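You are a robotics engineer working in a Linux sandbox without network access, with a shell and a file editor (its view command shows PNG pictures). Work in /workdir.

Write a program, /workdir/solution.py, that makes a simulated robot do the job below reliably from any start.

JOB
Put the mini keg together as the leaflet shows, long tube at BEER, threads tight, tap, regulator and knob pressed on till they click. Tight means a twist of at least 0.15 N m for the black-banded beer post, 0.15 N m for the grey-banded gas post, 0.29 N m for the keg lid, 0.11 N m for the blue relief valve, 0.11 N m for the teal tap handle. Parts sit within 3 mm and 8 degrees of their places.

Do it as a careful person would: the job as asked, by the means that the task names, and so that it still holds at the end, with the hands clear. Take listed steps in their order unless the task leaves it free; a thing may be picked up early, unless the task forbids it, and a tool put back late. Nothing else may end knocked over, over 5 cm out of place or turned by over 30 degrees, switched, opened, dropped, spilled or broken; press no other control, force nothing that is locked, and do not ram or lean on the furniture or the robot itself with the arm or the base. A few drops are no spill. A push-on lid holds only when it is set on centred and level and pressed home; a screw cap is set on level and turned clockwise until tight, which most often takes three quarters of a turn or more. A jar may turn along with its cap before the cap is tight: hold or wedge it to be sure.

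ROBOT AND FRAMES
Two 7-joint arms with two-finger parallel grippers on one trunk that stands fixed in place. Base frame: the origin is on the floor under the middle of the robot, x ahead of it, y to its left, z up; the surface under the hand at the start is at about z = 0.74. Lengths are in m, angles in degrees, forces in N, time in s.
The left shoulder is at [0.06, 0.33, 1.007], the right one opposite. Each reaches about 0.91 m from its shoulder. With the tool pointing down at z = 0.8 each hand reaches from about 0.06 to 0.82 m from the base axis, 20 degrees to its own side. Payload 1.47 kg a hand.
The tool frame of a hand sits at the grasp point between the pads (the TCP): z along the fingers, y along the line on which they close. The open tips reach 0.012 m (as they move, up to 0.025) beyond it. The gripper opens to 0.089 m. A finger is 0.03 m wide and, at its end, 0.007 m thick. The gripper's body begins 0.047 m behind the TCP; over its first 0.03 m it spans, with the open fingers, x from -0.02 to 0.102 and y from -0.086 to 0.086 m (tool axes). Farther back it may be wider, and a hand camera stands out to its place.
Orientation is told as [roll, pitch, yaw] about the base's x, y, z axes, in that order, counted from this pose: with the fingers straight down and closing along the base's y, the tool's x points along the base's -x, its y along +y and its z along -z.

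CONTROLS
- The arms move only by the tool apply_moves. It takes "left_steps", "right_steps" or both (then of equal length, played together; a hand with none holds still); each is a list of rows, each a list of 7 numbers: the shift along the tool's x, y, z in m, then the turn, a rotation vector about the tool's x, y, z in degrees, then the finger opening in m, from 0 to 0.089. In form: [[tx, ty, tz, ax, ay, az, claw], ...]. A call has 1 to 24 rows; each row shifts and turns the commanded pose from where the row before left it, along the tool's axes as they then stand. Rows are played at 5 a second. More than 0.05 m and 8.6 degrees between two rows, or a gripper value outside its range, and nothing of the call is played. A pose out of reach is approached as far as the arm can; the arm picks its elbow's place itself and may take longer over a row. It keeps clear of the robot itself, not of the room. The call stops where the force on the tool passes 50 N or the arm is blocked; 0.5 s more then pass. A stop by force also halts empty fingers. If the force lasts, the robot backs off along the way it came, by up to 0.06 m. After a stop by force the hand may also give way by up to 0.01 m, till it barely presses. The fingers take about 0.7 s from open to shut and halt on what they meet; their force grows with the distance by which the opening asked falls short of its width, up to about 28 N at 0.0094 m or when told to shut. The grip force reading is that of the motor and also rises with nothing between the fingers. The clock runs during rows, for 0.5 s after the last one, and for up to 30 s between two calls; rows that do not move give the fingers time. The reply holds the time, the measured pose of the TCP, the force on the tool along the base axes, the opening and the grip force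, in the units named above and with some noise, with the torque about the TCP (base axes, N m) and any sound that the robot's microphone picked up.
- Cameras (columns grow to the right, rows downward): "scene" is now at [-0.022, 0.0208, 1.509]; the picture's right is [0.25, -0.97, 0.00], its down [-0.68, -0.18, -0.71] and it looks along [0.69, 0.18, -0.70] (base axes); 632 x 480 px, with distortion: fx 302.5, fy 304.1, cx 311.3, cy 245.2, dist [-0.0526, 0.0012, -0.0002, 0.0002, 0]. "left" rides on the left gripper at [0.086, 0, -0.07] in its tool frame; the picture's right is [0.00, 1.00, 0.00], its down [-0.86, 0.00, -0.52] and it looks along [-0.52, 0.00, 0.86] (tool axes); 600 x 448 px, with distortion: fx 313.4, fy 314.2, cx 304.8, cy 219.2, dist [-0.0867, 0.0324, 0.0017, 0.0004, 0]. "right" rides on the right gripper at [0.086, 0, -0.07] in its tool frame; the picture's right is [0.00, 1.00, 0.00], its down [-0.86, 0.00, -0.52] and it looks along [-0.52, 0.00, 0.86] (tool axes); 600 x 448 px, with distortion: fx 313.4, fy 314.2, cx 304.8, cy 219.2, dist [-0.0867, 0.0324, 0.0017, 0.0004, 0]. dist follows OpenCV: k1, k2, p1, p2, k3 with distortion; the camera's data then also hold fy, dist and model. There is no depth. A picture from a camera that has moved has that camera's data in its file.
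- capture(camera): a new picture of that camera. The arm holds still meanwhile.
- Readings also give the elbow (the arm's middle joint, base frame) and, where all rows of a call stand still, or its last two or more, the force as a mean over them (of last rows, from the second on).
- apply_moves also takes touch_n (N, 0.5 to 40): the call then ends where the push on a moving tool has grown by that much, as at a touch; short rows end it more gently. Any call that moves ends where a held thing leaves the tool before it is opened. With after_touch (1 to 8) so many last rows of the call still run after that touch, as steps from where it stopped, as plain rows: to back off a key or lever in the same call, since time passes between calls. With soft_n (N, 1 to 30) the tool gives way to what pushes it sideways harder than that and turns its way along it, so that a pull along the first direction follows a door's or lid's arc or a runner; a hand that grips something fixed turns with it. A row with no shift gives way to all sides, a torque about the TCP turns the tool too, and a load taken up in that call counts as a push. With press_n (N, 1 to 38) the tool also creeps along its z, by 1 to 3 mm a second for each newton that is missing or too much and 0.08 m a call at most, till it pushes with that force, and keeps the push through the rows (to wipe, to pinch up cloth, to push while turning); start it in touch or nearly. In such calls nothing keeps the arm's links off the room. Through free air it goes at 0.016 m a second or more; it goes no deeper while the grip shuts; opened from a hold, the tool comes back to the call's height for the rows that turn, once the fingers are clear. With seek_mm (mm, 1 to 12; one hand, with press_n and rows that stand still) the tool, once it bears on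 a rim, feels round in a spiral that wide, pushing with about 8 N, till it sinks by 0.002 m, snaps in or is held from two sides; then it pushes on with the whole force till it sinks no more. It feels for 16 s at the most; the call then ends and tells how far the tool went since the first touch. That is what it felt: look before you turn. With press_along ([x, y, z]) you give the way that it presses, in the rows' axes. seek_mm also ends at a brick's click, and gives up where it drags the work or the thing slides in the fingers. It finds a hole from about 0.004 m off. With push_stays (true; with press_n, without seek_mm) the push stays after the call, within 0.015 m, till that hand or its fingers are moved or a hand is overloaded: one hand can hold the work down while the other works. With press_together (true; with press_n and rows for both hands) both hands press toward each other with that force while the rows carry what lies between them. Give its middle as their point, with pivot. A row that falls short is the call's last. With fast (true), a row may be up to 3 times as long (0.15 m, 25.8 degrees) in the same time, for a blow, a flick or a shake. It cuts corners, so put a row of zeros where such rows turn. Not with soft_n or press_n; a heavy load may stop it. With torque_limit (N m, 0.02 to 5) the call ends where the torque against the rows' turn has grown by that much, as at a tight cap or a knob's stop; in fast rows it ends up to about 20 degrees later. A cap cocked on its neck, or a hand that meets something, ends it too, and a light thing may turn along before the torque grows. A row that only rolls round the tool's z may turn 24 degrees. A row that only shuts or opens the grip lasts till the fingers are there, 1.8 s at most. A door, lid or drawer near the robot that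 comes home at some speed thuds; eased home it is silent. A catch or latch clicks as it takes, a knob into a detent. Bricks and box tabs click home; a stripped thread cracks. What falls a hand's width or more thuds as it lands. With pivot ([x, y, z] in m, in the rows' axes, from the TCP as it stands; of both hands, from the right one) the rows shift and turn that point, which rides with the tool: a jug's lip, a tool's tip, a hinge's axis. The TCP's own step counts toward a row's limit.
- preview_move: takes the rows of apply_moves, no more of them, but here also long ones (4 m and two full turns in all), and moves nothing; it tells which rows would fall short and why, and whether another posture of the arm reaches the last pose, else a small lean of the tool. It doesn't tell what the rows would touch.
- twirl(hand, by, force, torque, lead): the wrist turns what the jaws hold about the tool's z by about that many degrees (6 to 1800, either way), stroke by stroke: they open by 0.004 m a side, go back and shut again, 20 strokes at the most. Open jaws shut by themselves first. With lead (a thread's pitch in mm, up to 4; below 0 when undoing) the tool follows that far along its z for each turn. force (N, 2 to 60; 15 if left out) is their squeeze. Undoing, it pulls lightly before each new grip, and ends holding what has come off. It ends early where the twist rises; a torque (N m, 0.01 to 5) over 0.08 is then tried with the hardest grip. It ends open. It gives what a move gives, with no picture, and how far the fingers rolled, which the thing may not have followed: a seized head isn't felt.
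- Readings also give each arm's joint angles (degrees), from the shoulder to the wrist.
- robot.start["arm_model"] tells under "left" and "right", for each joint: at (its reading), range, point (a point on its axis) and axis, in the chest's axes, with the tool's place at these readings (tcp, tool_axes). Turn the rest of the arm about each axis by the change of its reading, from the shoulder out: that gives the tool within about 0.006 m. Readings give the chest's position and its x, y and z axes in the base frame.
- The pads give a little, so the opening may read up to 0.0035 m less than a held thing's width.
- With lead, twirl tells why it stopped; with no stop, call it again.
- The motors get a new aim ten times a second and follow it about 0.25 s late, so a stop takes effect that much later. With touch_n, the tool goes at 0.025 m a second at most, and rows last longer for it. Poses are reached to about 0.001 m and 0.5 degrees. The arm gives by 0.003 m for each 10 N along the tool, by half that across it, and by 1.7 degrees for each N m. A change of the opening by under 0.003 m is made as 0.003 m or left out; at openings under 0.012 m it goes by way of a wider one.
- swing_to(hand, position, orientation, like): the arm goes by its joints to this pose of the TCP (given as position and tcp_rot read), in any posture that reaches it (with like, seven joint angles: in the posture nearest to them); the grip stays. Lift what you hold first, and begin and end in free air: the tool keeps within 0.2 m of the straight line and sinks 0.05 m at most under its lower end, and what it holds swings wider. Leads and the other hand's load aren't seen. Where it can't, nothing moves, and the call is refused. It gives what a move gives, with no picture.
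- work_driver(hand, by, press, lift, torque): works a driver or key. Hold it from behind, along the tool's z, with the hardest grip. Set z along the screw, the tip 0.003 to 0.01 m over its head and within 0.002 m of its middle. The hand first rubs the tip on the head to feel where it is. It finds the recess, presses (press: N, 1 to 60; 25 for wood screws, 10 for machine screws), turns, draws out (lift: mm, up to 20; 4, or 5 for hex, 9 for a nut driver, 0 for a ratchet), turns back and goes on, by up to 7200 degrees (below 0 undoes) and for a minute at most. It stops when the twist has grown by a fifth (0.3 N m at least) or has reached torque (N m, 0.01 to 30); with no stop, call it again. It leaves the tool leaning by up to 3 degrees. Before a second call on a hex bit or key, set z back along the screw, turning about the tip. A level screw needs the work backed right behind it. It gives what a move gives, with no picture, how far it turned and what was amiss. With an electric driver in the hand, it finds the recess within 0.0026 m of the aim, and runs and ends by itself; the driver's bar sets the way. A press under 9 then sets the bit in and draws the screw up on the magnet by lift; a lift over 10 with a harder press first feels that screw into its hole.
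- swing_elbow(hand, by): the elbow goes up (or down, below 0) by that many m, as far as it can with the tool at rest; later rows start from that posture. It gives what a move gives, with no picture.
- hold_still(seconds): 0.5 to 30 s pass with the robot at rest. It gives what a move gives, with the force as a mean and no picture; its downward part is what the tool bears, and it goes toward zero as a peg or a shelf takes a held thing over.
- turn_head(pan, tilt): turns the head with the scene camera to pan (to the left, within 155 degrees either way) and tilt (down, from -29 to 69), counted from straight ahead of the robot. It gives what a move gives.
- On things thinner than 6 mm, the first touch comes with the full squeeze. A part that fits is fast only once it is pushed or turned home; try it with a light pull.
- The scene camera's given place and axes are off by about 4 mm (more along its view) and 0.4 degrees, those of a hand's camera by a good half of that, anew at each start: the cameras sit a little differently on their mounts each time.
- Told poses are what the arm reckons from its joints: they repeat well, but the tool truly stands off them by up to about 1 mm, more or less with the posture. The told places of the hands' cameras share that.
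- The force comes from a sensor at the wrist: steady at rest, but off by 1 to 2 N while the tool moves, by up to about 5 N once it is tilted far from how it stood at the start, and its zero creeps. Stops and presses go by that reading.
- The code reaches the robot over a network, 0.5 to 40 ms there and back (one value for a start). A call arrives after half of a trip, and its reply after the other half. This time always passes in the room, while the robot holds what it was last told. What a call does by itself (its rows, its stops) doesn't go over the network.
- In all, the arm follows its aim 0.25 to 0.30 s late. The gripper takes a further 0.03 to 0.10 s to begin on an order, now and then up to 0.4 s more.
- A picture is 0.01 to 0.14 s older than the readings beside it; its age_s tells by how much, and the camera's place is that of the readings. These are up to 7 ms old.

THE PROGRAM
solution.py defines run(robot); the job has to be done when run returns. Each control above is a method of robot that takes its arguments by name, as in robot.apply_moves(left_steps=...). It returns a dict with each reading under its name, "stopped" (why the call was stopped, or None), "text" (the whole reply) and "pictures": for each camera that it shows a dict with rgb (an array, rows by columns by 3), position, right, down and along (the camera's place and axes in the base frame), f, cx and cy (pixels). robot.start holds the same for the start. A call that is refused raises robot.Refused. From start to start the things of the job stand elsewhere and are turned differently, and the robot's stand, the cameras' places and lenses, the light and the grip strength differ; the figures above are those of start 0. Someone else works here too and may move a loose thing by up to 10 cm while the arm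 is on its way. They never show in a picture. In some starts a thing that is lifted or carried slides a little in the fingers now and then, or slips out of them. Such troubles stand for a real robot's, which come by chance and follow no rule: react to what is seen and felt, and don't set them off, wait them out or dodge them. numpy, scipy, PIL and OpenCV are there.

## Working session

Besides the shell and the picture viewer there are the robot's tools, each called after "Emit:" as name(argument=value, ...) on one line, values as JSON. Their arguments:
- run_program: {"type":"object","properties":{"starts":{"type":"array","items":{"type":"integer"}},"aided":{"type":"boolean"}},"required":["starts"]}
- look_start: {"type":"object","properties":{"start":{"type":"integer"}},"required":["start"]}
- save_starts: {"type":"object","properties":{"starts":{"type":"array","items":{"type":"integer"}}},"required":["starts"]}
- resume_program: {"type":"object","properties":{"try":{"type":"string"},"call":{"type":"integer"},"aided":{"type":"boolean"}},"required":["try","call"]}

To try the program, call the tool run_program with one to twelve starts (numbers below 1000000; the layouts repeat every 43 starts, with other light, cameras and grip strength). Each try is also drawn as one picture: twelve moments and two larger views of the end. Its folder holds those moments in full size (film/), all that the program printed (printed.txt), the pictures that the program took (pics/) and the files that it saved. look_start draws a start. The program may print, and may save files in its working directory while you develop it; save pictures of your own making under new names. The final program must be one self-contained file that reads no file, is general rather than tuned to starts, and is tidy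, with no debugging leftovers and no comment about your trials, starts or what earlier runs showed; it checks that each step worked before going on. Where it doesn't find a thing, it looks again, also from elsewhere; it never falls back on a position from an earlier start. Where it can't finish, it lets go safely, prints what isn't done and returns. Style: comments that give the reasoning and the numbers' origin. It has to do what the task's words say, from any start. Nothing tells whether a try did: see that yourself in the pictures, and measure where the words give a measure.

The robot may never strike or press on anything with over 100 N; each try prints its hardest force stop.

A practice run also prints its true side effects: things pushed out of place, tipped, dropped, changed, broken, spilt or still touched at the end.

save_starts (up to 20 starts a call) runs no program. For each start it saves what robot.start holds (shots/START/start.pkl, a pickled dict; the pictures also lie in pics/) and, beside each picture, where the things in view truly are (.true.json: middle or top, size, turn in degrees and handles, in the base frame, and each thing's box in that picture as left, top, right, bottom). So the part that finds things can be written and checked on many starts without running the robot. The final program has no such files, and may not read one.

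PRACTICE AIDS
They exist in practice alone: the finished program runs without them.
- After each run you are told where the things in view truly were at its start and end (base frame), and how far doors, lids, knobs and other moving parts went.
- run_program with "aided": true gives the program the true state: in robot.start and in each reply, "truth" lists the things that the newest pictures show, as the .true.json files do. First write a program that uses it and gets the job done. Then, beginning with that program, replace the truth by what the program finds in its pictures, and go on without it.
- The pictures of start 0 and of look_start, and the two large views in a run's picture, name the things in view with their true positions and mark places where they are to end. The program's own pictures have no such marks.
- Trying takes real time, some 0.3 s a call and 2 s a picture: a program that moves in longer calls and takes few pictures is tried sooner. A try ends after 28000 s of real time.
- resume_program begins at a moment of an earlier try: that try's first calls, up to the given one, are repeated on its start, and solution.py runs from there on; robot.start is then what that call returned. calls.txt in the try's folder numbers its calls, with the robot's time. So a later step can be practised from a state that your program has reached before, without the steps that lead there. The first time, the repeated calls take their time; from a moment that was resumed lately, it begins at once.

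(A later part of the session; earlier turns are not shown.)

```bash
cd /workdir && cat src/a_head.py src/b1_shape.py src/b2_steps.py src/b3_hand.py
```

```text
"""Assembles the mini keg in the leaflet's order with two arms and their hand cameras.

Every part is a turned solid. It is found by matching its outline and paint in pictures, taken with a
grip that is planned round the other things, looked at again over its place, set down by touch, and
then screwed tight or pressed home. Lengths are in m, angles in degrees. The sizes of the keg and its
parts were measured on the kit; those of the robot come from its description.
"""
from collections import namedtuple
from contextlib import suppress
from functools import cached_property, lru_cache

import cv2
import numpy as np
from scipy.optimize import least_squares, linear_sum_assignment
from scipy.spatial.transform import Rotation

MM = 0.001
UP = np.array([0.0, 0.0, 1.0])
TABLE = 0.74


class Mishap(Exception):
    """A step did not go as planned; it is tried again after a new look."""


def wrap(angle):
    return (angle + 180.0) % 360.0 - 180.0


def unit(v):
    return v / np.maximum(np.linalg.norm(v, axis=-1, keepdims=True), 1e-12)


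def level(azimuth):
    """Horizontal unit vector(s) at an azimuth."""
    a = np.radians(azimuth)
    return np.stack([np.cos(a), np.sin(a), 0 * a], -1)


def level_frames(azimuths):
    """For each azimuth, the rows ahead, left and up."""
    return np.stack([level(azimuths), level(azimuths + 90), level(azimuths) * 0 + UP], 1)


def bearing(v):
    return np.degrees(np.arctan2(v[..., 1], v[..., 0]))


def at_height(point, z):
    return np.array([point[0], point[1], z])


def apart(a, b):
    """Horizontal distance."""
    return np.linalg.norm(a[..., :2] - b[..., :2], axis=-1)


def mesh(*lines):
    return np.stack(np.meshgrid(*lines, indexing="ij"), -1).reshape(-1, len(lines))


def around(span, step):
    return np.arange(-round(span / step), round(span / step) + 1) * step


def square_grid(span, step):
    """Horizontal offsets."""
    return mesh(around(span, step), around(span, step), [0.0])


# ---------------------------------------------------------------------------------------------- shapes

PAINTS = ["steel", "dark", "grey", "band", "white", "red", "blue", "teal", "yellow"]


class Shape:
    """A turned solid. Bands are (top, radius below, radius above, paint) in mm from the foot up;
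    bores are the radii of the openings in its foot and its top."""

    def __init__(self, bands, bores=(0, 0), ring=False):
        lows = [0] + [band[0] for band in bands[:-1]]
        self.bands = [(z * MM, top * MM, r0 * MM, r1 * MM, paint) for z, (top, r0, r1, paint) in zip(lows, bands)]
        self.bores = [r * MM for r in bores]
        self.ring = ring
        self.height = self.bands[-1][1]
        self.radius = max(max(band[2:4]) for band in self.bands)
        self.templates = {}

    def radius_at(self, z):
        heights = [h for band in self.bands for h in (band[0], band[1] - 1e-6)]
        return np.interp(z, heights, [r for band in self.bands for r in band[2:4]], left=0, right=0)

    def foot_height(self, lean):
        """How high its foot is over the surface that it rests on, leaning that far from upright."""
        sine, cosine = abs(np.sin(np.radians(lean))), np.cos(np.radians(lean))
        return max(max(r0 * sine - z0 * cosine, r1 * sine - z1 * cosine) for z0, z1, r0, r1, _ in self.bands)

    def skin(self, foot, axis):
        """Rings of points over the surface."""
        first = unit(np.cross(axis, level(90.0) if abs(axis[2]) > 0.5 else UP))
        ring = level(np.arange(0, 360, 30.0)) @ [first, np.cross(axis, first), axis]
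        return foot + np.vstack([ring * max(r0, r1) + axis * z for z0, z1, r0, r1, _ in self.bands
                                 for z in np.linspace(z0, z1, 2 + int((z1 - z0) / 0.03))])

    def in_sight(self, points, eye):
        """Marches from each point toward the eye and tells whether the solid is out of the way."""
        rays = points[:, None] + unit(eye - points)[:, None] * np.geomspace(0.7 * MM, 0.15, 24)[:, None]
        return (np.hypot(rays[..., 0], rays[..., 1]) > self.radius_at(rays[..., 2]) - 0.1 * MM).all(1)

    def outline(self, eye, spacing):
        """Points and tangents on the contours and rims seen from an eye in the shape's xz plane."""
        points, tangents = [], []

        def facing(z, r, slope, cosine):
            return eye[0] * cosine - r - slope * (eye[2] - z) > 0

        def rim(z, r, slopes=None):
            count = max(8, int(2 * np.pi * r / spacing))
            out = level((np.arange(count) + 0.5) * 360 / count)
            if slopes:  # a smooth joint shows only where the surface turns away there
                out = out[facing(z, r, slopes[0], out[:, 0]) != facing(z, r, slopes[1], out[:, 0])]
            points.append(out * r + UP * z)
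            tangents.append(np.cross(UP, out) * 2 * np.pi * r / count)

        below = None
        for z0, z1, r0, r1, paint in self.bands:
            slope, count = (r1 - r0) / (z1 - z0), min(14, max(1, round((z1 - z0) / spacing)))
            z = z0 + (np.arange(count) + 0.5) * (z1 - z0) / count
            cosine = (r0 + slope * (eye[2] - z0)) / max(eye[0], 1e-6)
            for side in (-1, 1) if abs(cosine) < 1 else ():
                out = level(side * np.degrees(np.arccos(cosine)))
                points.append(np.outer(r0 + slope * (z - z0), out) + np.outer(z, UP))
                tangents.append(np.tile((out * slope + UP) * (z1 - z0) / count, (count, 1)))
            step = below is not None and abs(below[0] - r0) > 0.4 * MM
            rim(z0, r0, (below[1], slope) if below and not step and below[2] == paint else None)
            if step:
                rim(z0, below[0])
            below = (r1, slope, paint)
        rim(self.height, below[0])
        for z, r in zip((0, self.height), self.bores):
            if r:
                rim(z, r)
        points, tangents = np.vstack(points), np.vstack(tangents)
        seen = self.in_sight(points, eye)
        return points[seen], tangents[seen]

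    def patches(self, eye, count):
        """Points spread evenly over what the eye sees of the surface, with normals and paints."""
        rings = []  # height, radius, normal's radial and axial part, area, paint
        inner = self.bores[0]
        rings += [] if self.ring or not inner else [(0, inner / 2, 0, -1, inner ** 2, "dark")]
        below = "dark"
        for z0, z1, r0, r1, paint in self.bands + [(self.height, self.height, self.bores[1], 0, None)]:
            for share in (0.3, 0.7):
                r = inner + share * (r0 - inner)
                rings.append((z0, r, 0, np.sign(inner - r0), r * abs(r0 - inner), paint if r0 > inner else below))
                if paint:
                    r = r0 + share * (r1 - r0)
                    rings.append((z0 + share * (z1 - z0), r, 1, (r0 - r1) / (z1 - z0), r * (z1 - z0), paint))
            inner, below = r1, paint
        if self.bores[1] and not self.ring:
            rings.append((self.height, self.bores[1] / 2, 0, 1, self.bores[1] ** 2, "dark"))
        out = level(np.arange(7.5, 360, 15.0))
        points = np.vstack([out * r + UP * z for z, r, *_ in rings])
        normals = np.vstack([(out * radial + UP * axial) * area for _, _, radial, axial, area, _ in rings])
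        paints = np.repeat([PAINTS.index(ring[5] or "dark") for ring in rings], len(out))
        shown = np.maximum((normals * unit(eye - points)).sum(1), 0) * self.in_sight(points, eye)
        picks = np.searchsorted(np.cumsum(shown), (np.arange(count) + 0.5) / count * shown.sum())
        return points[picks], unit(normals[picks]), paints[picks]

    def template(self, angle, distance, fine):
        """Outline and patches for an eye at this angle (degrees) off the axis and this distance from the middle."""
        key = (angle, distance, fine)
        if key not in self.templates:
            eye = UP * self.height / 2 + distance * np.array([np.sin(np.radians(angle)), 0, np.cos(np.radians(angle))])
            spacing = max(self.radius / 3, 3 * MM) / (2.5 if fine else 1)
            self.templates[key] = self.outline(eye, spacing) + self.patches(eye, 48 if fine else 20)
        return self.templates[key]


def tube_shape(length):
    return Shape([(length - 5, 3.8, 3.8, "steel"), (length, 7, 7, "steel")], (2.6, 2.6))


POST = Shape([(18, 12.9, 12.9, "steel"), (25, 10.8, 10.8, "band"), (37, 9.7, 9.7, "steel"), (40, 9.7, 8, "steel")], (7, 3))
SHAPES = {
    "long tube": tube_shape(145),
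    "short tube": tube_shape(39),
    "poppet": Shape([(8, 2.3, 2.3, "white"), (17, 6.4, 6.4, "steel"), (19, 6.2, 6.2, "white"), (25, 6.2, 3, "white")]),
    "gas post": POST,
    "beer post": POST,
    "gasket": Shape([(6, 29, 29, "red")], (24, 24), ring=True),
    "lid": Shape([(18, 29, 29, "steel")], (23, 4.2)),
    "valve": Shape([(6, 3.5, 3.5, "yellow"), (18, 10.5, 10.5, "blue"), (21, 10.5, 8, "blue")]),
    "tap": Shape([(14, 15.8, 15.8, "dark"), (31, 13.5, 13.5, "dark"), (50.8, 10.5, 10.5, "steel"),
                  (52.5, 10.5, 8.7, "steel"), (64, 3.7, 3.7, "steel")], (10, 0)),
    "regulator": Shape([(14, 15.9, 15.9, "grey"), (31.4, 13.4, 13.4, "grey"), (50, 13.7, 13.7, "steel"),
                        (52.3, 13.7, 12.3, "steel"), (63.5, 4, 4, "yellow")], (10, 0)),
    "handle": Shape([(10, 10.5, 10.5, "teal"), (45, 10.5, 13, "teal"), (51.5, 13, 12.3, "teal"), (55, 12.3, 7.5, "teal")],
                    (4.5, 0)),
    "knob": Shape([(10, 14, 14, "yellow"), (15, 14, 12.5, "yellow")], (3.7, 0)),
}
PORT = Shape([(12, 8, 8, "steel")], (0, 4.3))
NECK = Shape([(16, 23, 23, "steel")], (0, 19.7))
BARREL = Shape([(168, 102, 102, "steel")], (0, 97))
FLANGE = Shape([(12, 8, 8, "steel"), (17, 7, 7, "steel")], (0, 2.6))  # a port with its tube in
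# What sticks out sideways: its shape, how far from the axis it begins and at what height.
NOSES = {"tap": (Shape([(36, 4.2, 4.2, "steel")]), 11 * MM, 42 * MM),
         "regulator": (Shape([(11, 11, 11, "steel")]), 14 * MM, 41 * MM)}


# ---------------------------------------------------------------------------------------------- the job

DECK = 0.9  # the keg's top plate
STAND = 0.768  # top of the block that holds the long tube and the poppets
# Places across the keg, to the left of its neck as seen from the front, where the labels are.
BEER, MIDDLE, GAS = -0.068, 0.0, 0.068

# Heights of a part's foot: where it meets what takes it, where it comes to rest when set on, and where it ends.
# A thread has its pitch and the twist that the job asks for.
Step = namedtuple("Step", "kind site entry rest home fixing pitch twist", defaults=(None, 0, 0))
STEPS = [
    Step("long tube", BEER, 0.912, 0.772, 0.772),
    Step("short tube", GAS, 0.912, 0.878, 0.878),
    Step("poppet", BEER, 0.917, 0.909, 0.909),
    Step("poppet", GAS, 0.917, 0.909, 0.909),
    Step("gas post", GAS, 0.934, 0.9045, 0.900, "screw", 1.5 * MM, 0.15),
    Step("beer post", BEER, 0.934, 0.9045, 0.900, "screw", 1.5 * MM, 0.15),
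    Step("gasket", MIDDLE, 0.916, 0.915, 0.900),
    Step("lid", MIDDLE, 0.916, 0.913, 0.906, "screw", 3 * MM, 0.29),
    Step("valve", MIDDLE, 0.924, 0.922, 0.918, "screw", 1.1 * MM, 0.11),
    Step("tap", BEER, 0.940, 0.928, 0.927, "snap"),
    Step("regulator", GAS, 0.940, 0.928, 0.927, "snap"),
    Step("handle", BEER, 0.991, 0.9855, 0.979, "screw", 3 * MM, 0.11),
    Step("knob", GAS, 0.991, 0.980, 0.979, "snap"),
]

# How each part is taken, in mm: its width between the pads, and how high over its foot the fingers'
# lowest corner stays. That is as low as the place on the keg allows: the posts' fingers pass over the
# keg's rim, and the tubes hang by their flanges. The gasket is taken by its wall, so it stays round.
GRIPS = {"long tube": (14, 137), "short tube": (14, 31), "poppet": (12, 10), "gas post": (25, 10.5),
         "beer post": (25, 10.5), "gasket": (9.5, 2.7), "lid": (58, 2.5), "valve": (21, 7.5), "tap": (27, 18),
         "regulator": (28, 18), "handle": (26, 26), "knob": (28, 3)}
PINS = {"tap": (8, 53.5), "regulator": (7, 53.5)}
# The same for a part that lies. The fingers have to clear the table as it lies and as it stands; the regulator
# is taken across its gauge.
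LYING = {"long tube": (14, 121), "short tube": (14, 15), "poppet": (12.5, -2), "gas post": (25, 1.5), "beer post": (25, 1.5),
         "lid": (58, 1.5), "valve": (21, 1.5), "tap": (31.6, 1), "regulator": (38.7, 15), "handle": (25, 12), "knob": (28, 1.5)}
# An attitude is how far a part leans from upright, and how far its spout or gauge is then rolled up from its left.
# Those in which a fallen part comes to rest follow from its outline; the long tube can also lean on its stand.
STANDING, HEADLONG = (0, 0), (180, 0)
FALLEN = {"long tube": [(89, 0), (103, 0), (77, 0)], "short tube": [(85, 0), HEADLONG], "poppet": [(90, 0), HEADLONG],
          "gas post": [(93, 0)], "beer post": [(93, 0)], "gasket": [], "lid": [(90, 0)], "valve": [(92, 0)],
          "tap": [(98, -8), (98, -172), (98, 90)], "regulator": [(93.5, -8), (93.5, -172), (73.5, -90)],
          "handle": [(87, 0)], "knob": [(90, 0)]}
STUBBY = ("lid", "valve", "knob")  # these look much the same on their heads
TOPPLERS = ("long tube", "short tube", "poppet")  # too slender to be stood up on the table
IN_STAND = {"long tube": 0.748, "poppet": 0.760}  # height of the foot
WALL = 24.2 * MM  # from the gasket's middle to the middle between two flat pads on its wall


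def resting(kind, places, attitude):
    """Feet, axes and noses of a part at rest. A place is the point of the surface under its middle, and the heading it leans toward."""
    shape, (lean, roll) = SHAPES[kind], np.radians(attitude)
    ahead, left = level(places[..., 3]), level(places[..., 3] + 90)
    feet = places[..., :3] - ahead * np.sin(lean) * shape.height / 2 + UP * shape.foot_height(attitude[0])
    axes = ahead * np.sin(lean) + UP * np.cos(lean)
    return feet, axes, left * np.cos(roll) + np.cross(axes, left) * np.sin(roll) if kind in NOSES else None


class Piece:
    """A part and how it stands: its foot, its axis toward the top, and which way its spout or gauge points."""

    def __init__(self, kind, foot, axis=UP, nose=None):
        self.kind, self.shape = kind, SHAPES[kind]
        self.foot, self.axis, self.nose = foot, axis, nose
        self.score = 1.0  # how well it was seen
        self.pallor = 0.0  # of a post's band

    @classmethod
    def at(cls, kind, place, attitude):
        return cls(kind, *resting(kind, place, attitude))

    @property
    def middle(self):
        return self.foot + self.axis * self.shape.height / 2

    @property
    def upright(self):
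        return self.axis[2] > 0.5

    @property
    def lying(self):
        return abs(self.axis[2]) <= 0.5

    @property
    def heading(self):
        return bearing(self.axis) if self.nose is None or self.lying else bearing(self.nose) - 90

    @property
    def lean(self):
        return np.degrees(np.arctan2(self.axis @ level(self.heading), self.axis[2]))

    @property
    def attitude(self):
        left = level(self.heading + 90)
        nose = left if self.nose is None else self.nose
        return self.lean, np.degrees(np.arctan2(nose @ np.cross(self.axis, left), nose @ left))

    @property
    def place(self):
        return np.array([*self.middle[:2], self.foot[2] - self.shape.foot_height(self.lean), self.heading])

    def moved(self, turn, shift):
        return Piece(self.kind, turn @ self.foot + shift, turn @ self.axis, None if self.nose is None else turn @ self.nose)

    def solids(self):
        """The turned solids that it is made of, each as shape, foot and axis."""
        yield self.shape, self.foot, self.axis
        if self.nose is not None:
            shape, out, height = NOSES[self.kind]
            yield shape, self.foot + self.axis * height + self.nose * out, self.nose

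    def points(self):
        return np.vstack([shape.skin(foot, axis) for shape, foot, axis in self.solids()])

    def columns(self):
        """What it takes up, as columns from the table: the ends of a line, a radius round it, a top."""
        for shape, foot, axis in self.solids():
            top = foot + axis * shape.height
            yield [*foot[:2], *top[:2], shape.radius, max(foot[2], top[2]) + shape.radius * np.hypot(*axis[:2])]


# ---------------------------------------------------------------------------------------------- the hand
# A pose is x, y, z of the TCP, the heading of the side that bears the camera, and the tilt of the
# fingers from straight down toward that heading. So the fingers always close along a level line.

CAMERA = np.array([0.086, 0.0, -0.07])
CAMERA_AXES = np.array([[0, 1, 0], [-0.856, 0, -0.517], [-0.517, 0, 0.856]]).T  # right, down, along
SHUT_TIP = np.array([0.015, 0.0, 0.0224])  # the middle of the shut fingers' front edge, as the camera sees it
REACH = 0.638  # of the 0.648 that upper arm and forearm span
WRIST = 163  # how far the last joint may be planned to turn
TILTS = (-35.5, 65.5)  # beyond these the camera or the box on the back comes lower than the finger tips


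def tool_axes(heading, tilt):
    ahead, angle = level(heading), np.radians(tilt)[..., None]
    x, z = np.cos(angle) * ahead + np.sin(angle) * UP, np.sin(angle) * ahead - np.cos(angle) * UP
    return np.stack([x, np.cross(z, x), z], -1)


def axes_of(poses):
    return tool_axes(poses[..., 3], poses[..., 4])


def shifted(poses, shift):
    return poses + np.append(shift, [0, 0])


def tip_depth(gap):
    """How far the finger tips reach beyond the TCP: they ride on 55 mm links, 12 mm beyond it when open."""
    return np.sqrt(0.055 ** 2 - (gap / 2 - 0.009) ** 2) - 0.030


def finger_boxes(gap):
    """The fingers as boxes (low corner, high corner) in the tool frame, measured from the pad's face and tip."""
    boxes = []
    for half, inner, outer, back, front in ((15, 0, 7, 10, 0), (15, 0, 11, 38, 10), (14, 1, 22, 48, 38),
                                            (14, 3, 36, 59, 48), (10, 3, 49, 85, 59)):
        box = np.array([[-half, inner, -back], [half, outer, -front]]) * MM + [0, gap / 2, tip_depth(gap)]
        boxes += [box, np.sort(box * [1, -1, 1], axis=0)]
    return boxes


# The gripper's body in two steps, the box on its back, the camera and its bracket, the round wrist as a cross.
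BODY_BOXES = np.array([[[-23, -53, -85], [23, 53, -46]], [[-30, -50, -180], [30, 50, -85]],
                       [[-55, -16, -118], [-30, 16, -80]], [[76, -14, -97], [110, 14, -64]],
                       [[40, -6, -120], [76, 6, -96]], [[-39, -16, -290], [39, 16, -130]],
                       [[-28, -30, -290], [28, 30, -180]]]) * MM


def corners(box):
    return mesh(*box.T)


@lru_cache(None)
def hand_points(gap):
    """Points over the hand's surface, closer together than what it can meet there is wide: a part, or at the tips the keg's rim."""
    points = []
    for box in finger_boxes(gap) + list(BODY_BOXES):
        spacing = 0.006 if box[0, 2] > 0 else 0.016 if box[1, 2] > -0.07 else 0.028
        grid = mesh(*[np.linspace(low, high, 2 + int((high - low) / spacing)) for low, high in box.T])
        points.append(grid[((grid == box[0]) | (grid == box[1])).any(1)])
    return np.vstack(points)


def clearance(points, columns):
    """For each set of points, the least distance to the columns; below 0 inside one."""
    least = np.full(len(points), 0.1)
    x, y, z = np.moveaxis(points.astype(np.float32), -1, 0)
    lowest = z.min(1)
    for x0, y0, x1, y1, radius, top in columns:
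        near = np.flatnonzero(lowest < top + 0.04)
        dx, dy, run_x, run_y = x[near] - x0, y[near] - y0, x1 - x0, y1 - y0
        share = np.clip((dx * run_x + dy * run_y) / (run_x ** 2 + run_y ** 2 + 1e-9), 0, 1)
        beside, above = np.hypot(dx - share * run_x, dy - share * run_y) - radius, z[near] - top
        distance = np.hypot(beside.clip(0), above.clip(0)) + np.maximum(beside, above).clip(None, 0)
        least[near] = np.minimum(least[near], distance.min(1))
    return least


class Hold:
    """A part in the frame of a hand that takes it with this tilt. The part leans toward
    the hand's heading, and its spout or gauge is turned from that heading."""

    def __init__(self, kind, tilt, grip=None, turn=None, lean=0.0):
        shape, (self.width, self.lowest) = SHAPES[kind], np.multiply(grip or GRIPS[kind], MM)
        # Open, the pads leave 7 mm to each side. From the rise on, the tips are over the part and its foot shows.
        self.opening = self.width + 0.014
        self.rise = max(0.035, shape.height - self.lowest + 0.015)
        self.clear = shape.height - self.lowest + 0.003  # the least rise that takes the tips off the part
        up, back = tool_axes(0.0, tilt).T @ UP, tool_axes(0.0, tilt + lean).T
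        axis, nose = back @ UP, None if turn is None else back @ level(turn)
        if abs(axis @ up) > 0.5:
            # A tilted pad takes the part near its lower corner: 15 mm over that, the axis is as far from its side as from its tip.
            way = -1 if tilt < 0 else 1
            ahead, corner = way * tool_axes(0.0, tilt)[0], np.array([-0.015 * way, WALL * shape.ring, tip_depth(self.width)])
            foot = corner + ahead * 0.015 * np.tan(np.radians(45 - abs(tilt))) - up * (self.lowest - shape.foot_height(lean))
        else:
            tips = mesh([-0.015, 0.015], [0], [tip_depth(self.width)])
            offset = (shape.radius_at(self.lowest + 0.02) - self.width / 2) * nose[1] if kind == "regulator" else 0
            foot = np.linalg.solve([axis, up, [0, 1, 0]], [(tips @ axis).min() - self.lowest,
                                                           (tips @ up).min() - shape.radius / 6 + shape.foot_height(lean), offset])
        self.piece = Piece(kind, foot, axis, nose)

    @property
    def tilt(self):
        """The hand's tilt at which the part is upright."""
        return np.degrees(np.arctan2(self.piece.axis[0], -self.piece.axis[2]))

    def heading(self, nose):
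        """The hand's heading at which the upright part's nose points that way."""
        return bearing(nose) - bearing(tool_axes(0.0, self.tilt) @ self.piece.nose)

    def poses(self, feet, headings, leans=0.0):
        """The hand's poses that put the part on these feet."""
        tilts = wrap(np.full(len(headings), self.tilt) - leans)
        return np.column_stack([feet - tool_axes(headings, tilts) @ self.piece.foot, headings, tilts])

    def choices(self, piece):
        """All poses of the hand in which the held part is where that one is."""
        if piece.lying:
            return self.poses(piece.foot, piece.heading + np.array([0, 180.0]), piece.lean * np.array([1, -1]))
        headings = np.arange(0, 360, 7.5) if self.piece.nose is None else np.array([self.heading(piece.nose)])
        return self.poses(piece.foot, headings, piece.lean)

    def draw_in(self, piece):
        """The pads draw the part to their middle; along them it stays where it was seen."""
        self.piece = Piece(piece.kind, np.array([piece.foot[0], self.piece.foot[1], piece.foot[2]]), unit(piece.axis * [1, 0, 1]), piece.nose)
        return self.piece


class Clutch(Hold):
    """A hold from any side, round that share of the part's length. The part turns in it as
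    it will and may have any width, so it only serves to get the part out into the open."""
    tilt = 0.0

    def __init__(self, piece, tilt, skew, share):
        super().__init__(piece.kind, tilt, (GRIPS[piece.kind][0], 1.2))
        axes, self.tilt, self.skew, self.width = tool_axes(piece.heading + skew, tilt), tilt, skew, None
        under = at_height(piece.foot + piece.axis * share * piece.shape.height, piece.place[2])
        ahead, aside, _ = level_frames(np.array([piece.heading + skew]))[0] @ (piece.points() - under).T
        right, left = np.percentile(aside[abs(ahead) < 0.03], [0, 100])
        under += level(piece.heading + skew + 90) * (left + right) / 2
        self.opening, self.rise = left - right + 0.01, 2 * piece.shape.radius + 0.02
        self.piece = piece.moved(axes.T, self.piece.foot * [1, 0, 1] - axes.T @ under)

    def choices(self, piece):
        return self.poses(piece.foot, np.array([piece.heading + self.skew]))

    def draw_in(self, piece):
        return self.piece
```

```bash
cd /workdir && cat src/c_view.py; sed -n 1,200p src/d_fit.py
```

```text
# ---------------------------------------------------------------------------------------------- pictures

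WOOD = np.array([0.22, -0.5])


class View:
    """One picture, freed of its distortion, with maps of edge direction and of paint."""

    def __init__(self, picture, mount=np.zeros(6), hand=None, cast=np.zeros(2)):
        self.hand = hand  # position and axes of the tool that bears the camera
        self.cast = cast  # the tint of bare metal, as this camera sees it in this light
        self.focal = np.array([picture["f"], picture.get("fy", picture["f"])])
        self.centre = np.array([picture["cx"], picture["cy"]])
        # A hand camera's told place is up to 3 mm at odds with the told TCP, by which the arm is steered.
        position, axes = (hand[0] + hand[1] @ CAMERA, hand[1] @ CAMERA_AXES) if hand else (
            np.array(picture["position"], float), np.column_stack([picture["right"], picture["down"], picture["along"]]))
        left, _, right = np.linalg.svd(axes)
        self.told = position, left @ right
        self.remount(mount)
        lens = np.array([[self.focal[0], 0, self.centre[0]], [0, self.focal[1], self.centre[1]], [0, 0, 1]])
        size = picture["rgb"].shape[1::-1]
        maps = cv2.initUndistortRectifyMap(lens, np.array(picture.get("dist", np.zeros(5))), None, lens, size, cv2.CV_32F)
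        self.rgb = cv2.remap(picture["rgb"], *maps, cv2.INTER_CUBIC, borderMode=cv2.BORDER_REPLICATE).astype(np.float32)
        self.open = np.ones(self.rgb.shape[:2], np.float32)
        self.edges = {False: self.edge_map(1.0), True: self.edge_map(0.0)}
        logs = np.log(cv2.GaussianBlur(self.rgb, (0, 0), 0.7).clip(0) + 4)
        self.light, self.tint = logs.max(2), logs[..., ::2] - logs[..., 1:2]  # red and blue over green

    def remount(self, mount):
        """Applies the mount's error: a shift and a turn in the camera's own axes."""
        position, axes = self.told
        self.position = position + axes @ mount[:3]
        self.axes = axes @ Rotation.from_rotvec(mount[3:]).as_matrix()

    def edge_map(self, blur):
        """Edge direction as a doubled-angle vector whose length saturates with the relative contrast."""
        smooth = cv2.GaussianBlur(self.rgb, (0, 0), 0.7)
        local = cv2.GaussianBlur(self.rgb.mean(2), (0, 0), 3)[..., None] + 12
        gx, gy = (cv2.Scharr(smooth, cv2.CV_32F, *d, scale=1 / 32) / local for d in ((1, 0), (0, 1)))
        tensor = np.dstack([(gx * gx - gy * gy).sum(2), 2 * (gx * gy).sum(2), (gx * gx + gy * gy).sum(2)])
        if blur:
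            tensor = cv2.GaussianBlur(tensor, (0, 0), blur)
        power = tensor[..., 2:] + 1e-9
        return tensor[..., :2] / (np.sqrt(power) * (np.sqrt(power) + 0.12) if not blur else power + 0.08 ** 2)

    @cached_property
    def detail(self):
        """The light without its slow changes."""
        return self.light - cv2.GaussianBlur(self.light, (0, 0), 6)

    @cached_property
    def paints(self):
        """How much each pixel looks like each of PAINTS. The wood's tint lies at about WOOD from that of
        bare metal, less where it shines; so its tint, like the light, is taken from the surroundings."""
        def surroundings(image, scale):
            small = cv2.resize(image * scale, None, fx=0.25, fy=0.25).clip(0, 255).astype(np.uint8)
            return cv2.resize(cv2.medianBlur(small, 25), image.shape[::-1]) / np.float32(scale)

        def ramp(value, low, high):
            return np.clip((value - low) / (high - low), 0, 1)

        light, (red, blue) = self.light - surroundings(self.light, 45), np.moveaxis(self.tint - self.cast, 2, 0).astype(np.float32)
        woody = (red * WOOD[0] + blue * WOOD[1]) / (WOOD @ WOOD)
        wood = np.maximum(surroundings(woody, 100), 0.6)
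        plain = ramp(woody / wood, 0.7, 0.35) * ramp(blue, 0.55, 0.35) * ramp(abs(red), 0.3, 0.18)
        dark, pale = ramp(light, -0.45, -1.0), plain * ramp(light, -1.1, -0.7)
        return np.stack([plain * ramp(light, -1.8, -1.3), dark, np.maximum(plain, ramp(light, -0.2, -0.6) * ramp(red, 0.35, 0.25)),
                         np.maximum(pale, dark), plain * ramp(light, -0.2, 0.15),
                         ramp(red, 0.55, 0.75), ramp(blue, 0.3, 0.55) * ramp(red, -0.15, -0.4),
                         ramp(red, -0.3, -0.6) * ramp(abs(blue - 0.1), 0.45, 0.25),
                         ramp(woody - wood, 0.5, 1.2) * ramp(light, -0.25, 0.05) * ramp(red, 0.42, 0.3)]).astype(np.float32)

    def hide(self, points):
        """Leaves the outline of these points out of all matching."""
        cv2.fillConvexPoly(self.open, cv2.convexHull(self.project(points).clip(-5e3, 5e3).astype(np.int32)), 0)

    def hide_nose(self, piece):
        """Leaves out a spout or gauge that stands before its part's body; tells whether there is one."""
        noses = [shape.skin(foot, axis) for shape, foot, axis in piece.solids() if axis is piece.nose and axis @ unit(self.position - foot) > 0.2]
        for points in noses:
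            self.hide(points)
        return bool(noses)

    def project(self, points):
        x, y, z = self.axes.T @ points.reshape(-1, 3).T - (self.position @ self.axes)[:, None]
        z = np.maximum(z, 1e-3)
        pixels = np.stack([x / z * self.focal[0] + self.centre[0], y / z * self.focal[1] + self.centre[1]], -1)
        return pixels.reshape(*points.shape[:-1], 2)

    @staticmethod
    def sample(image, pixels):
        return cv2.remap(image, pixels.astype(np.float32), None, cv2.INTER_LINEAR)

    def frames(self, shape, feet, axes, fine):
        """Groups poses by the angle under which they are seen; yields their indices, frames and template."""
        sight = self.position - feet - axes * shape.height / 2
        distance = np.linalg.norm(sight, axis=1)
        along = (sight * axes).sum(1)
        toward = unit(sight - axes * along[:, None] + 1e-9)
        frames = np.stack([toward, np.cross(axes, toward), axes], 1)
        angle = np.degrees(np.arccos(np.clip(along / distance, -1, 1)))
        # A fine search is local, so one template serves it and the score has no jumps.
        angle = np.full(len(feet), np.round(np.median(angle) / 2) * 2) if fine else np.round(angle / 8) * 8
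        reach = round(float(np.median(distance)), 2) if fine else 0.3
        for value in np.unique(angle):
            group = np.flatnonzero(angle == value)
            for chunk in np.array_split(group, len(group) // 4000 + 1):
                yield chunk, frames[chunk], shape.template(value, reach, fine)

    def follows(self, points, tangents, fine, hidden_too=False):
        """For each set of points on lines: how well the picture's edges follow them (-1 to 1), and the share in view."""
        pixels = self.project(points)
        run = self.project(points + tangents) - pixels
        length = np.linalg.norm(run, axis=-1) + 1e-6
        shown = length if hidden_too else self.sample(self.open, pixels) * length
        edge = self.sample(self.edges[fine], pixels)
        agree = edge[..., 0] * (run[..., 1] ** 2 - run[..., 0] ** 2) - 2 * edge[..., 1] * run[..., 0] * run[..., 1]
        return (agree / length ** 2 * shown).sum(1) / (shown.sum(1) + 1e-6), shown.sum(1) / length.sum(1)

    def match(self, shape, feet, axes, fine=False):
        """The same for the outline of a shape in each of many poses."""
        fit, seen = np.zeros(len(feet)), np.zeros(len(feet))
        for index, frames, (points, tangents, *_) in self.frames(shape, feet, np.broadcast_to(axes, feet.shape), fine):
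            fit[index], seen[index] = self.follows(feet[index, None] + points @ frames, tangents @ frames, fine)
        return fit, seen

    def colour(self, shape, feet, axes):
        """For each pose, the share of the surface that has the right paint. Polished steel mirrors
        the wood from its sides, so it counts only where it faces up."""
        share = np.zeros(len(feet))
        height, width = self.open.shape
        for index, frames, (_, _, points, normals, paints) in self.frames(shape, feet, np.broadcast_to(axes, feet.shape), False):
            pixels = np.round(self.project(feet[index, None] + points @ frames)).astype(int)
            column, row = pixels[..., 0].clip(0, width - 1), pixels[..., 1].clip(0, height - 1)
            weight = np.where((paints == 0) & (frames[:, :, 2] @ normals.T < 0.7), 0, self.open[row, column])
            weight *= (column == pixels[..., 0]) & (row == pixels[..., 1])
            share[index] = (self.paints[paints, row, column] * weight).sum(1) / (weight.sum(1) + 0.3)
        return share


# ---------------------------------------------------------------------------------------------- finding things

def search(score, start, stages):
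    """Grid searches, each round the best of the one before. A stage tells whether it uses the fine
    edges, then a span and a step for each parameter. Returns the best parameters and their score."""
    for fine, *ranges in stages:
        grid = start + mesh(*[around(*pair) for pair in ranges])
        values = score(grid, fine)
        start = grid[values.argmax()]
    return start, values.max()


def flat_stages(span, *still):
    """Stages for a search in x and y down to 0.1 mm; a pixel is about 0.5 mm at close range."""
    return [(fine, (reach, step), (reach, step), *still)
            for fine, reach, step in ((False, span, 0.7 * MM), (True, 1.2 * MM, 0.3 * MM), (True, 0.3 * MM, 0.1 * MM))]


def locate(view, shape, foot, span, axis=UP):
    """The shape's place near that foot, at the same height, and how well it fits there."""
    def score(feet, fine):
        fit, seen = view.match(shape, feet, axis, fine)
        return fit * np.minimum(seen / 0.6, 1)
    return search(score, foot, flat_stages(span, (0, 1)))


def finger_tip(views):
    """The pixel at which the tip of the shut fingers shows, the same in all pictures of one hand."""
    points = SHUT_TIP + np.vstack([mesh([0], [-6.2, 6.2], np.arange(-13, 0, 2)), mesh([0], [-5.5, -4, -2.5, 2.5, 4, 5.5], [0])]) * MM
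    tangents = np.array([[0, 0, 2]] * 14 + [[0, 2, 0]] * 6) * MM

    def score(shifts, fine):
        return sum(view.follows(view.hand[0] + (points + shifts[:, None]) @ view.hand[1].T, tangents @ view.hand[1].T, fine, True)[0]
                   for view in views)
    shift, _ = search(score, np.zeros(3), [(False, (0, 1), (0.007, 0.3 * MM), (0.011, 0.5 * MM)),
                                           (True, (0, 1), (0.5 * MM, 0.05 * MM), (MM, 0.1 * MM))])
    return views[0].project(views[0].hand[0] + views[0].hand[1] @ (SHUT_TIP + shift))


class Keg:
    """Where the keg stands (x, y and the way its back faces) and what is on it so far."""
    # Points over its two labels, which are 36 by 20 mm. Nothing ever covers both, so it is followed by them.
    LABELS = np.vstack([mesh(around(0.011, 1.1 * MM), around(0.019, 1.2 * MM), [0]) + [-0.04, side * 0.055, 0] for side in (-1, 1)])

    def __init__(self):
        self.place = np.zeros(3)
        self.lettering = None  # how the labels look
        self.done = []  # the steps whose parts are on it
        self.tops = {BEER: (PORT, DECK), MIDDLE: (NECK, DECK), GAS: (PORT, DECK)}  # shape and its foot's height

    def site(self, site, z, places=None):
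        places = self.place if places is None else places
        return places * [1, 1, 0] + site * level(places[..., 2] + 90) + z * UP

    def columns(self):
        middle, back, left = self.site(MIDDLE, 0), level(self.place[2]), level(self.place[2] + 90)
        yield [*middle[:2], *middle[:2], 0.102, DECK]
        rim = middle + 0.0995 * level(np.arange(0, 361, 20.0))
        yield from ([*a[:2], *b[:2], 0.003, 0.908] for a, b in zip(rim, rim[1:]))
        yield [*(middle + 0.09 * back + 0.045 * left)[:2], *(middle + 0.09 * back - 0.045 * left)[:2], 0.014, 0.947]
        for site, radius, top in ((BEER, PORT.radius, DECK + FLANGE.height), (MIDDLE, NECK.radius, DECK + NECK.height), (GAS, PORT.radius, DECK + FLANGE.height)):
            yield [*self.site(site, 0)[:2], *self.site(site, 0)[:2], radius, top]
        for step in self.done:
            yield from self.part(step, step.home).columns() if "tube" not in step.kind else ()

    def part(self, step, height):
        """A step's part over its place, with its foot at that height and its spout or gauge to the front."""
        return Piece(step.kind, self.site(step.site, height), UP, level(self.place[2] + 180) if step.kind in NOSES else None)

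    def deck(self, margin):
        """Spots all over its free top, 4 mm apart, that keep that margin from its three openings."""
        middle = self.site(MIDDLE, DECK)
        spots = middle + square_grid(0.092, 0.004)
        gaps = np.min([apart(spots, self.site(site, 0)) - shape.radius for site, (shape, _) in self.tops.items()], 0)
        return spots[(apart(spots, middle) < 0.094) & (gaps > margin) & (clearance(spots[:, None] + 0.006 * UP, self.columns()) > 0)]

    def hides(self, eye, points):
        """Whether the lines of sight to these points run through the barrel."""
        middle, sight = self.site(MIDDLE, 0), eye - points
        below_top = np.clip((DECK - points[:, 2]) / sight[:, 2], 0, 1)
        nearest = ((middle - points) * sight)[:, :2].sum(1) / ((sight[:, :2] ** 2).sum(1) + 1e-9)
        return (apart(points + sight * np.clip(nearest, 0, below_top)[:, None], middle) < 0.102) & (below_top > 0)

    def add(self, step):
        self.done.append(step)
        if step.kind != "gasket":
            self.tops[step.site] = (FLANGE, DECK) if "tube" in step.kind else (SHAPES[step.kind], step.home)

    def spot(self, view):
        """Finds the barrel anywhere on the table in front of the robot, in the head's picture."""
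        def score(feet, fine):
            fit, seen = view.match(BARREL, feet, UP, fine)
            return fit * seen
        foot, fit = search(score, np.array([0.6, 0, TABLE]),
                           [(False, (0.27, 0.003), (0.4, 0.003), (0, 1)), (True, (0.003, MM), (0.003, MM), (0, 1))])
        self.place[:2] = foot[:2]
        return fit

    def fit(self, views, span, turn):
        """Fits its place, within that span and turn, to the outlines of its three openings."""
        def score(places, fine):
            fits = np.array([view.match(shape, self.site(site, z, places), UP, fine)
                             for view in views for site, (shape, z) in self.tops.items()])
            return fits.prod(1).sum(0) / (fits[:, 1].sum(0) + 0.5)
        self.place, _ = search(score, self.place, [(False, (span, 1.5 * MM), (span, 1.5 * MM), (turn, 1.5)),
                                                   (True, (1.2 * MM, 0.4 * MM), (1.2 * MM, 0.4 * MM), (1, 0.5))])

    def labels(self, view, places, every=1):
        """What the picture shows where the labels would be for each place, and how much of it is in view."""
        pixels = view.project(self.site(MIDDLE, DECK, places)[:, None] + self.LABELS[::every] @ level_frames(places[:, 2]))
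        return view.sample(view.detail, pixels), view.sample(view.open, pixels)

    def learn(self, views):
        looks, shown = np.moveaxis([self.labels(view, self.place[None]) for view in views], 1, 0)
        self.lettering = ((looks * shown).sum(0) / (shown.sum(0) + 0.1))[0]

    def follow(self, view, span, turn, least=0.6):
        """Finds the keg again within that span and turn, by the correlation of its labels with how they looked
        at first. That is over 0.9 where both show well, and under 0.8 at any wrong place. Tells whether it was seen."""
        def score(places, fine):
            scores, every = [], 1 if fine else 5
            for chunk in np.array_split(places, len(places) // 2000 + 1):
                (look, shown), known = self.labels(view, chunk, every), self.lettering[::every]
                power = np.maximum(shown @ known ** 2, 0.3 * known @ known) * ((shown * look ** 2).sum(1) + 1e-6)
                scores.append((shown * look) @ known / np.sqrt(power))
            return np.concatenate(scores)
        place, fit = search(score, self.place, [(False, (span, 1.5 * MM), (span, 1.5 * MM), (turn, 1.5))] + [
            (True, (3 * step * MM, step * MM), (3 * step * MM, step * MM), (min(turn, 3 * step), step)) for step in (0.45, 0.12)])
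        self.seen = fit
        if fit > least:
            self.place = place
        return fit > least

    def cast(self, views):
        """The tint of the bare plate before and behind the neck."""
        points = self.site(MIDDLE, DECK) + 0.05 * level(self.place[2] + np.append(around(45, 5), 180 + around(20, 5)))
        pixels = [view.project(points)[None] for view in views]
        return np.median(np.vstack([view.sample(view.tint, at)[view.sample(view.open, at) > 0.9] for view, at in zip(views, pixels)]), 0)

    def calibrate(self, views, tip):
        """Fits the keg's place together with the error of the camera's mount, which views from three
        sides and the pixel of the shut fingers' tip tell apart. The mount is off by some 3 mm and
        0.005 rad; the finger tip is good to half a pixel, the keg, through the arm's own errors, to one."""
        unknowns = np.append(np.zeros(6), self.place)
        for span in (0.009, 0.002):
            sightings = []
            for view in views:
                for site, (shape, z) in self.tops.items():
                    foot, fit = locate(view, shape, self.site(site, z), span)
                    if fit > 0.25:
                        sightings.append((view, site, z + shape.height, view.project(foot + UP * shape.height)))

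            def misfit(x):
                for view in views:
                    view.remount(x[:6])
                pixels = [view.project(self.site(site, z, x[6:])) - pixel for view, site, z, pixel in sightings]
                fingers = views[0].project(views[0].hand[0] + views[0].hand[1] @ SHUT_TIP) - tip
                return np.concatenate([np.ravel(pixels), fingers / 0.5, x[:3] / 0.003, x[3:6] / 0.005])

            if len(sightings) < 6:
                raise Mishap("the keg's openings were not seen")
            unknowns = least_squares(misfit, unknowns, x_scale=[MM] * 8 + [0.1], loss="soft_l1", f_scale=2).x
            misfit(unknowns)
            self.place = unknowns[6:]
        return unknowns[:6]


class Leaflet:
    """The leaflet, 0.42 wide, leans back by 30 degrees on a riser 0.1 high; parts can stand close to it.
    Its place is the middle of the riser's front edge and the way its back faces."""
    LINES = np.array([[[0, -0.22, 0.828], [0, 0.22, 0.828]], [[0.007, -0.21, 0.84], [0.007, 0.21, 0.84]],
                      [[0.007, -0.21, 0.84], [0.16, -0.21, 1.105]], [[0.007, 0.21, 0.84], [0.16, 0.21, 1.105]],
                      [[0.16, -0.21, 1.105], [0.16, 0.21, 1.105]]])

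    def __init__(self):
        self.place = np.array([2.0, 0, 0])

    def fit(self, views, start, span, turn):
        run = (self.LINES[:, 1] - self.LINES[:, 0]) / 20
        points = (self.LINES[:, :1] + run[:, None] * np.arange(0.5, 20)[:, None]).reshape(-1, 3)

        def score(places, fine):
            frames = level_frames(places[:, 2])
            world, tangents = (places * [1, 1, 0])[:, None] + points @ frames, np.repeat(run, 20, 0) @ frames
            fits = np.array([view.follows(world, tangents, fine) for view in views])
            return fits.prod(1).sum(0) / (fits[:, 1].sum(0) + 0.3)
        self.place, fit = search(score, start, [(False, (span, span / 16), (span, span / 16), (turn, turn / 8)),
                                                (True, (span / 16, span / 64), (span / 16, span / 64), (1, 0.5))])
        return fit

    def clearance(self, points):
        offset = points - self.place * [1, 1, 0]
        back, aside, z = offset @ level(self.place[2]), offset @ level(self.place[2] + 90), points[..., 2]
        face = np.maximum(np.maximum(-back, z - 1.105), (z - 0.84) * 0.5 - back * 0.866)
        return np.maximum(face, abs(aside) - 0.22).min(1)


def likeness(views, keg, kind, feet, axes=UP, noses=None):
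```

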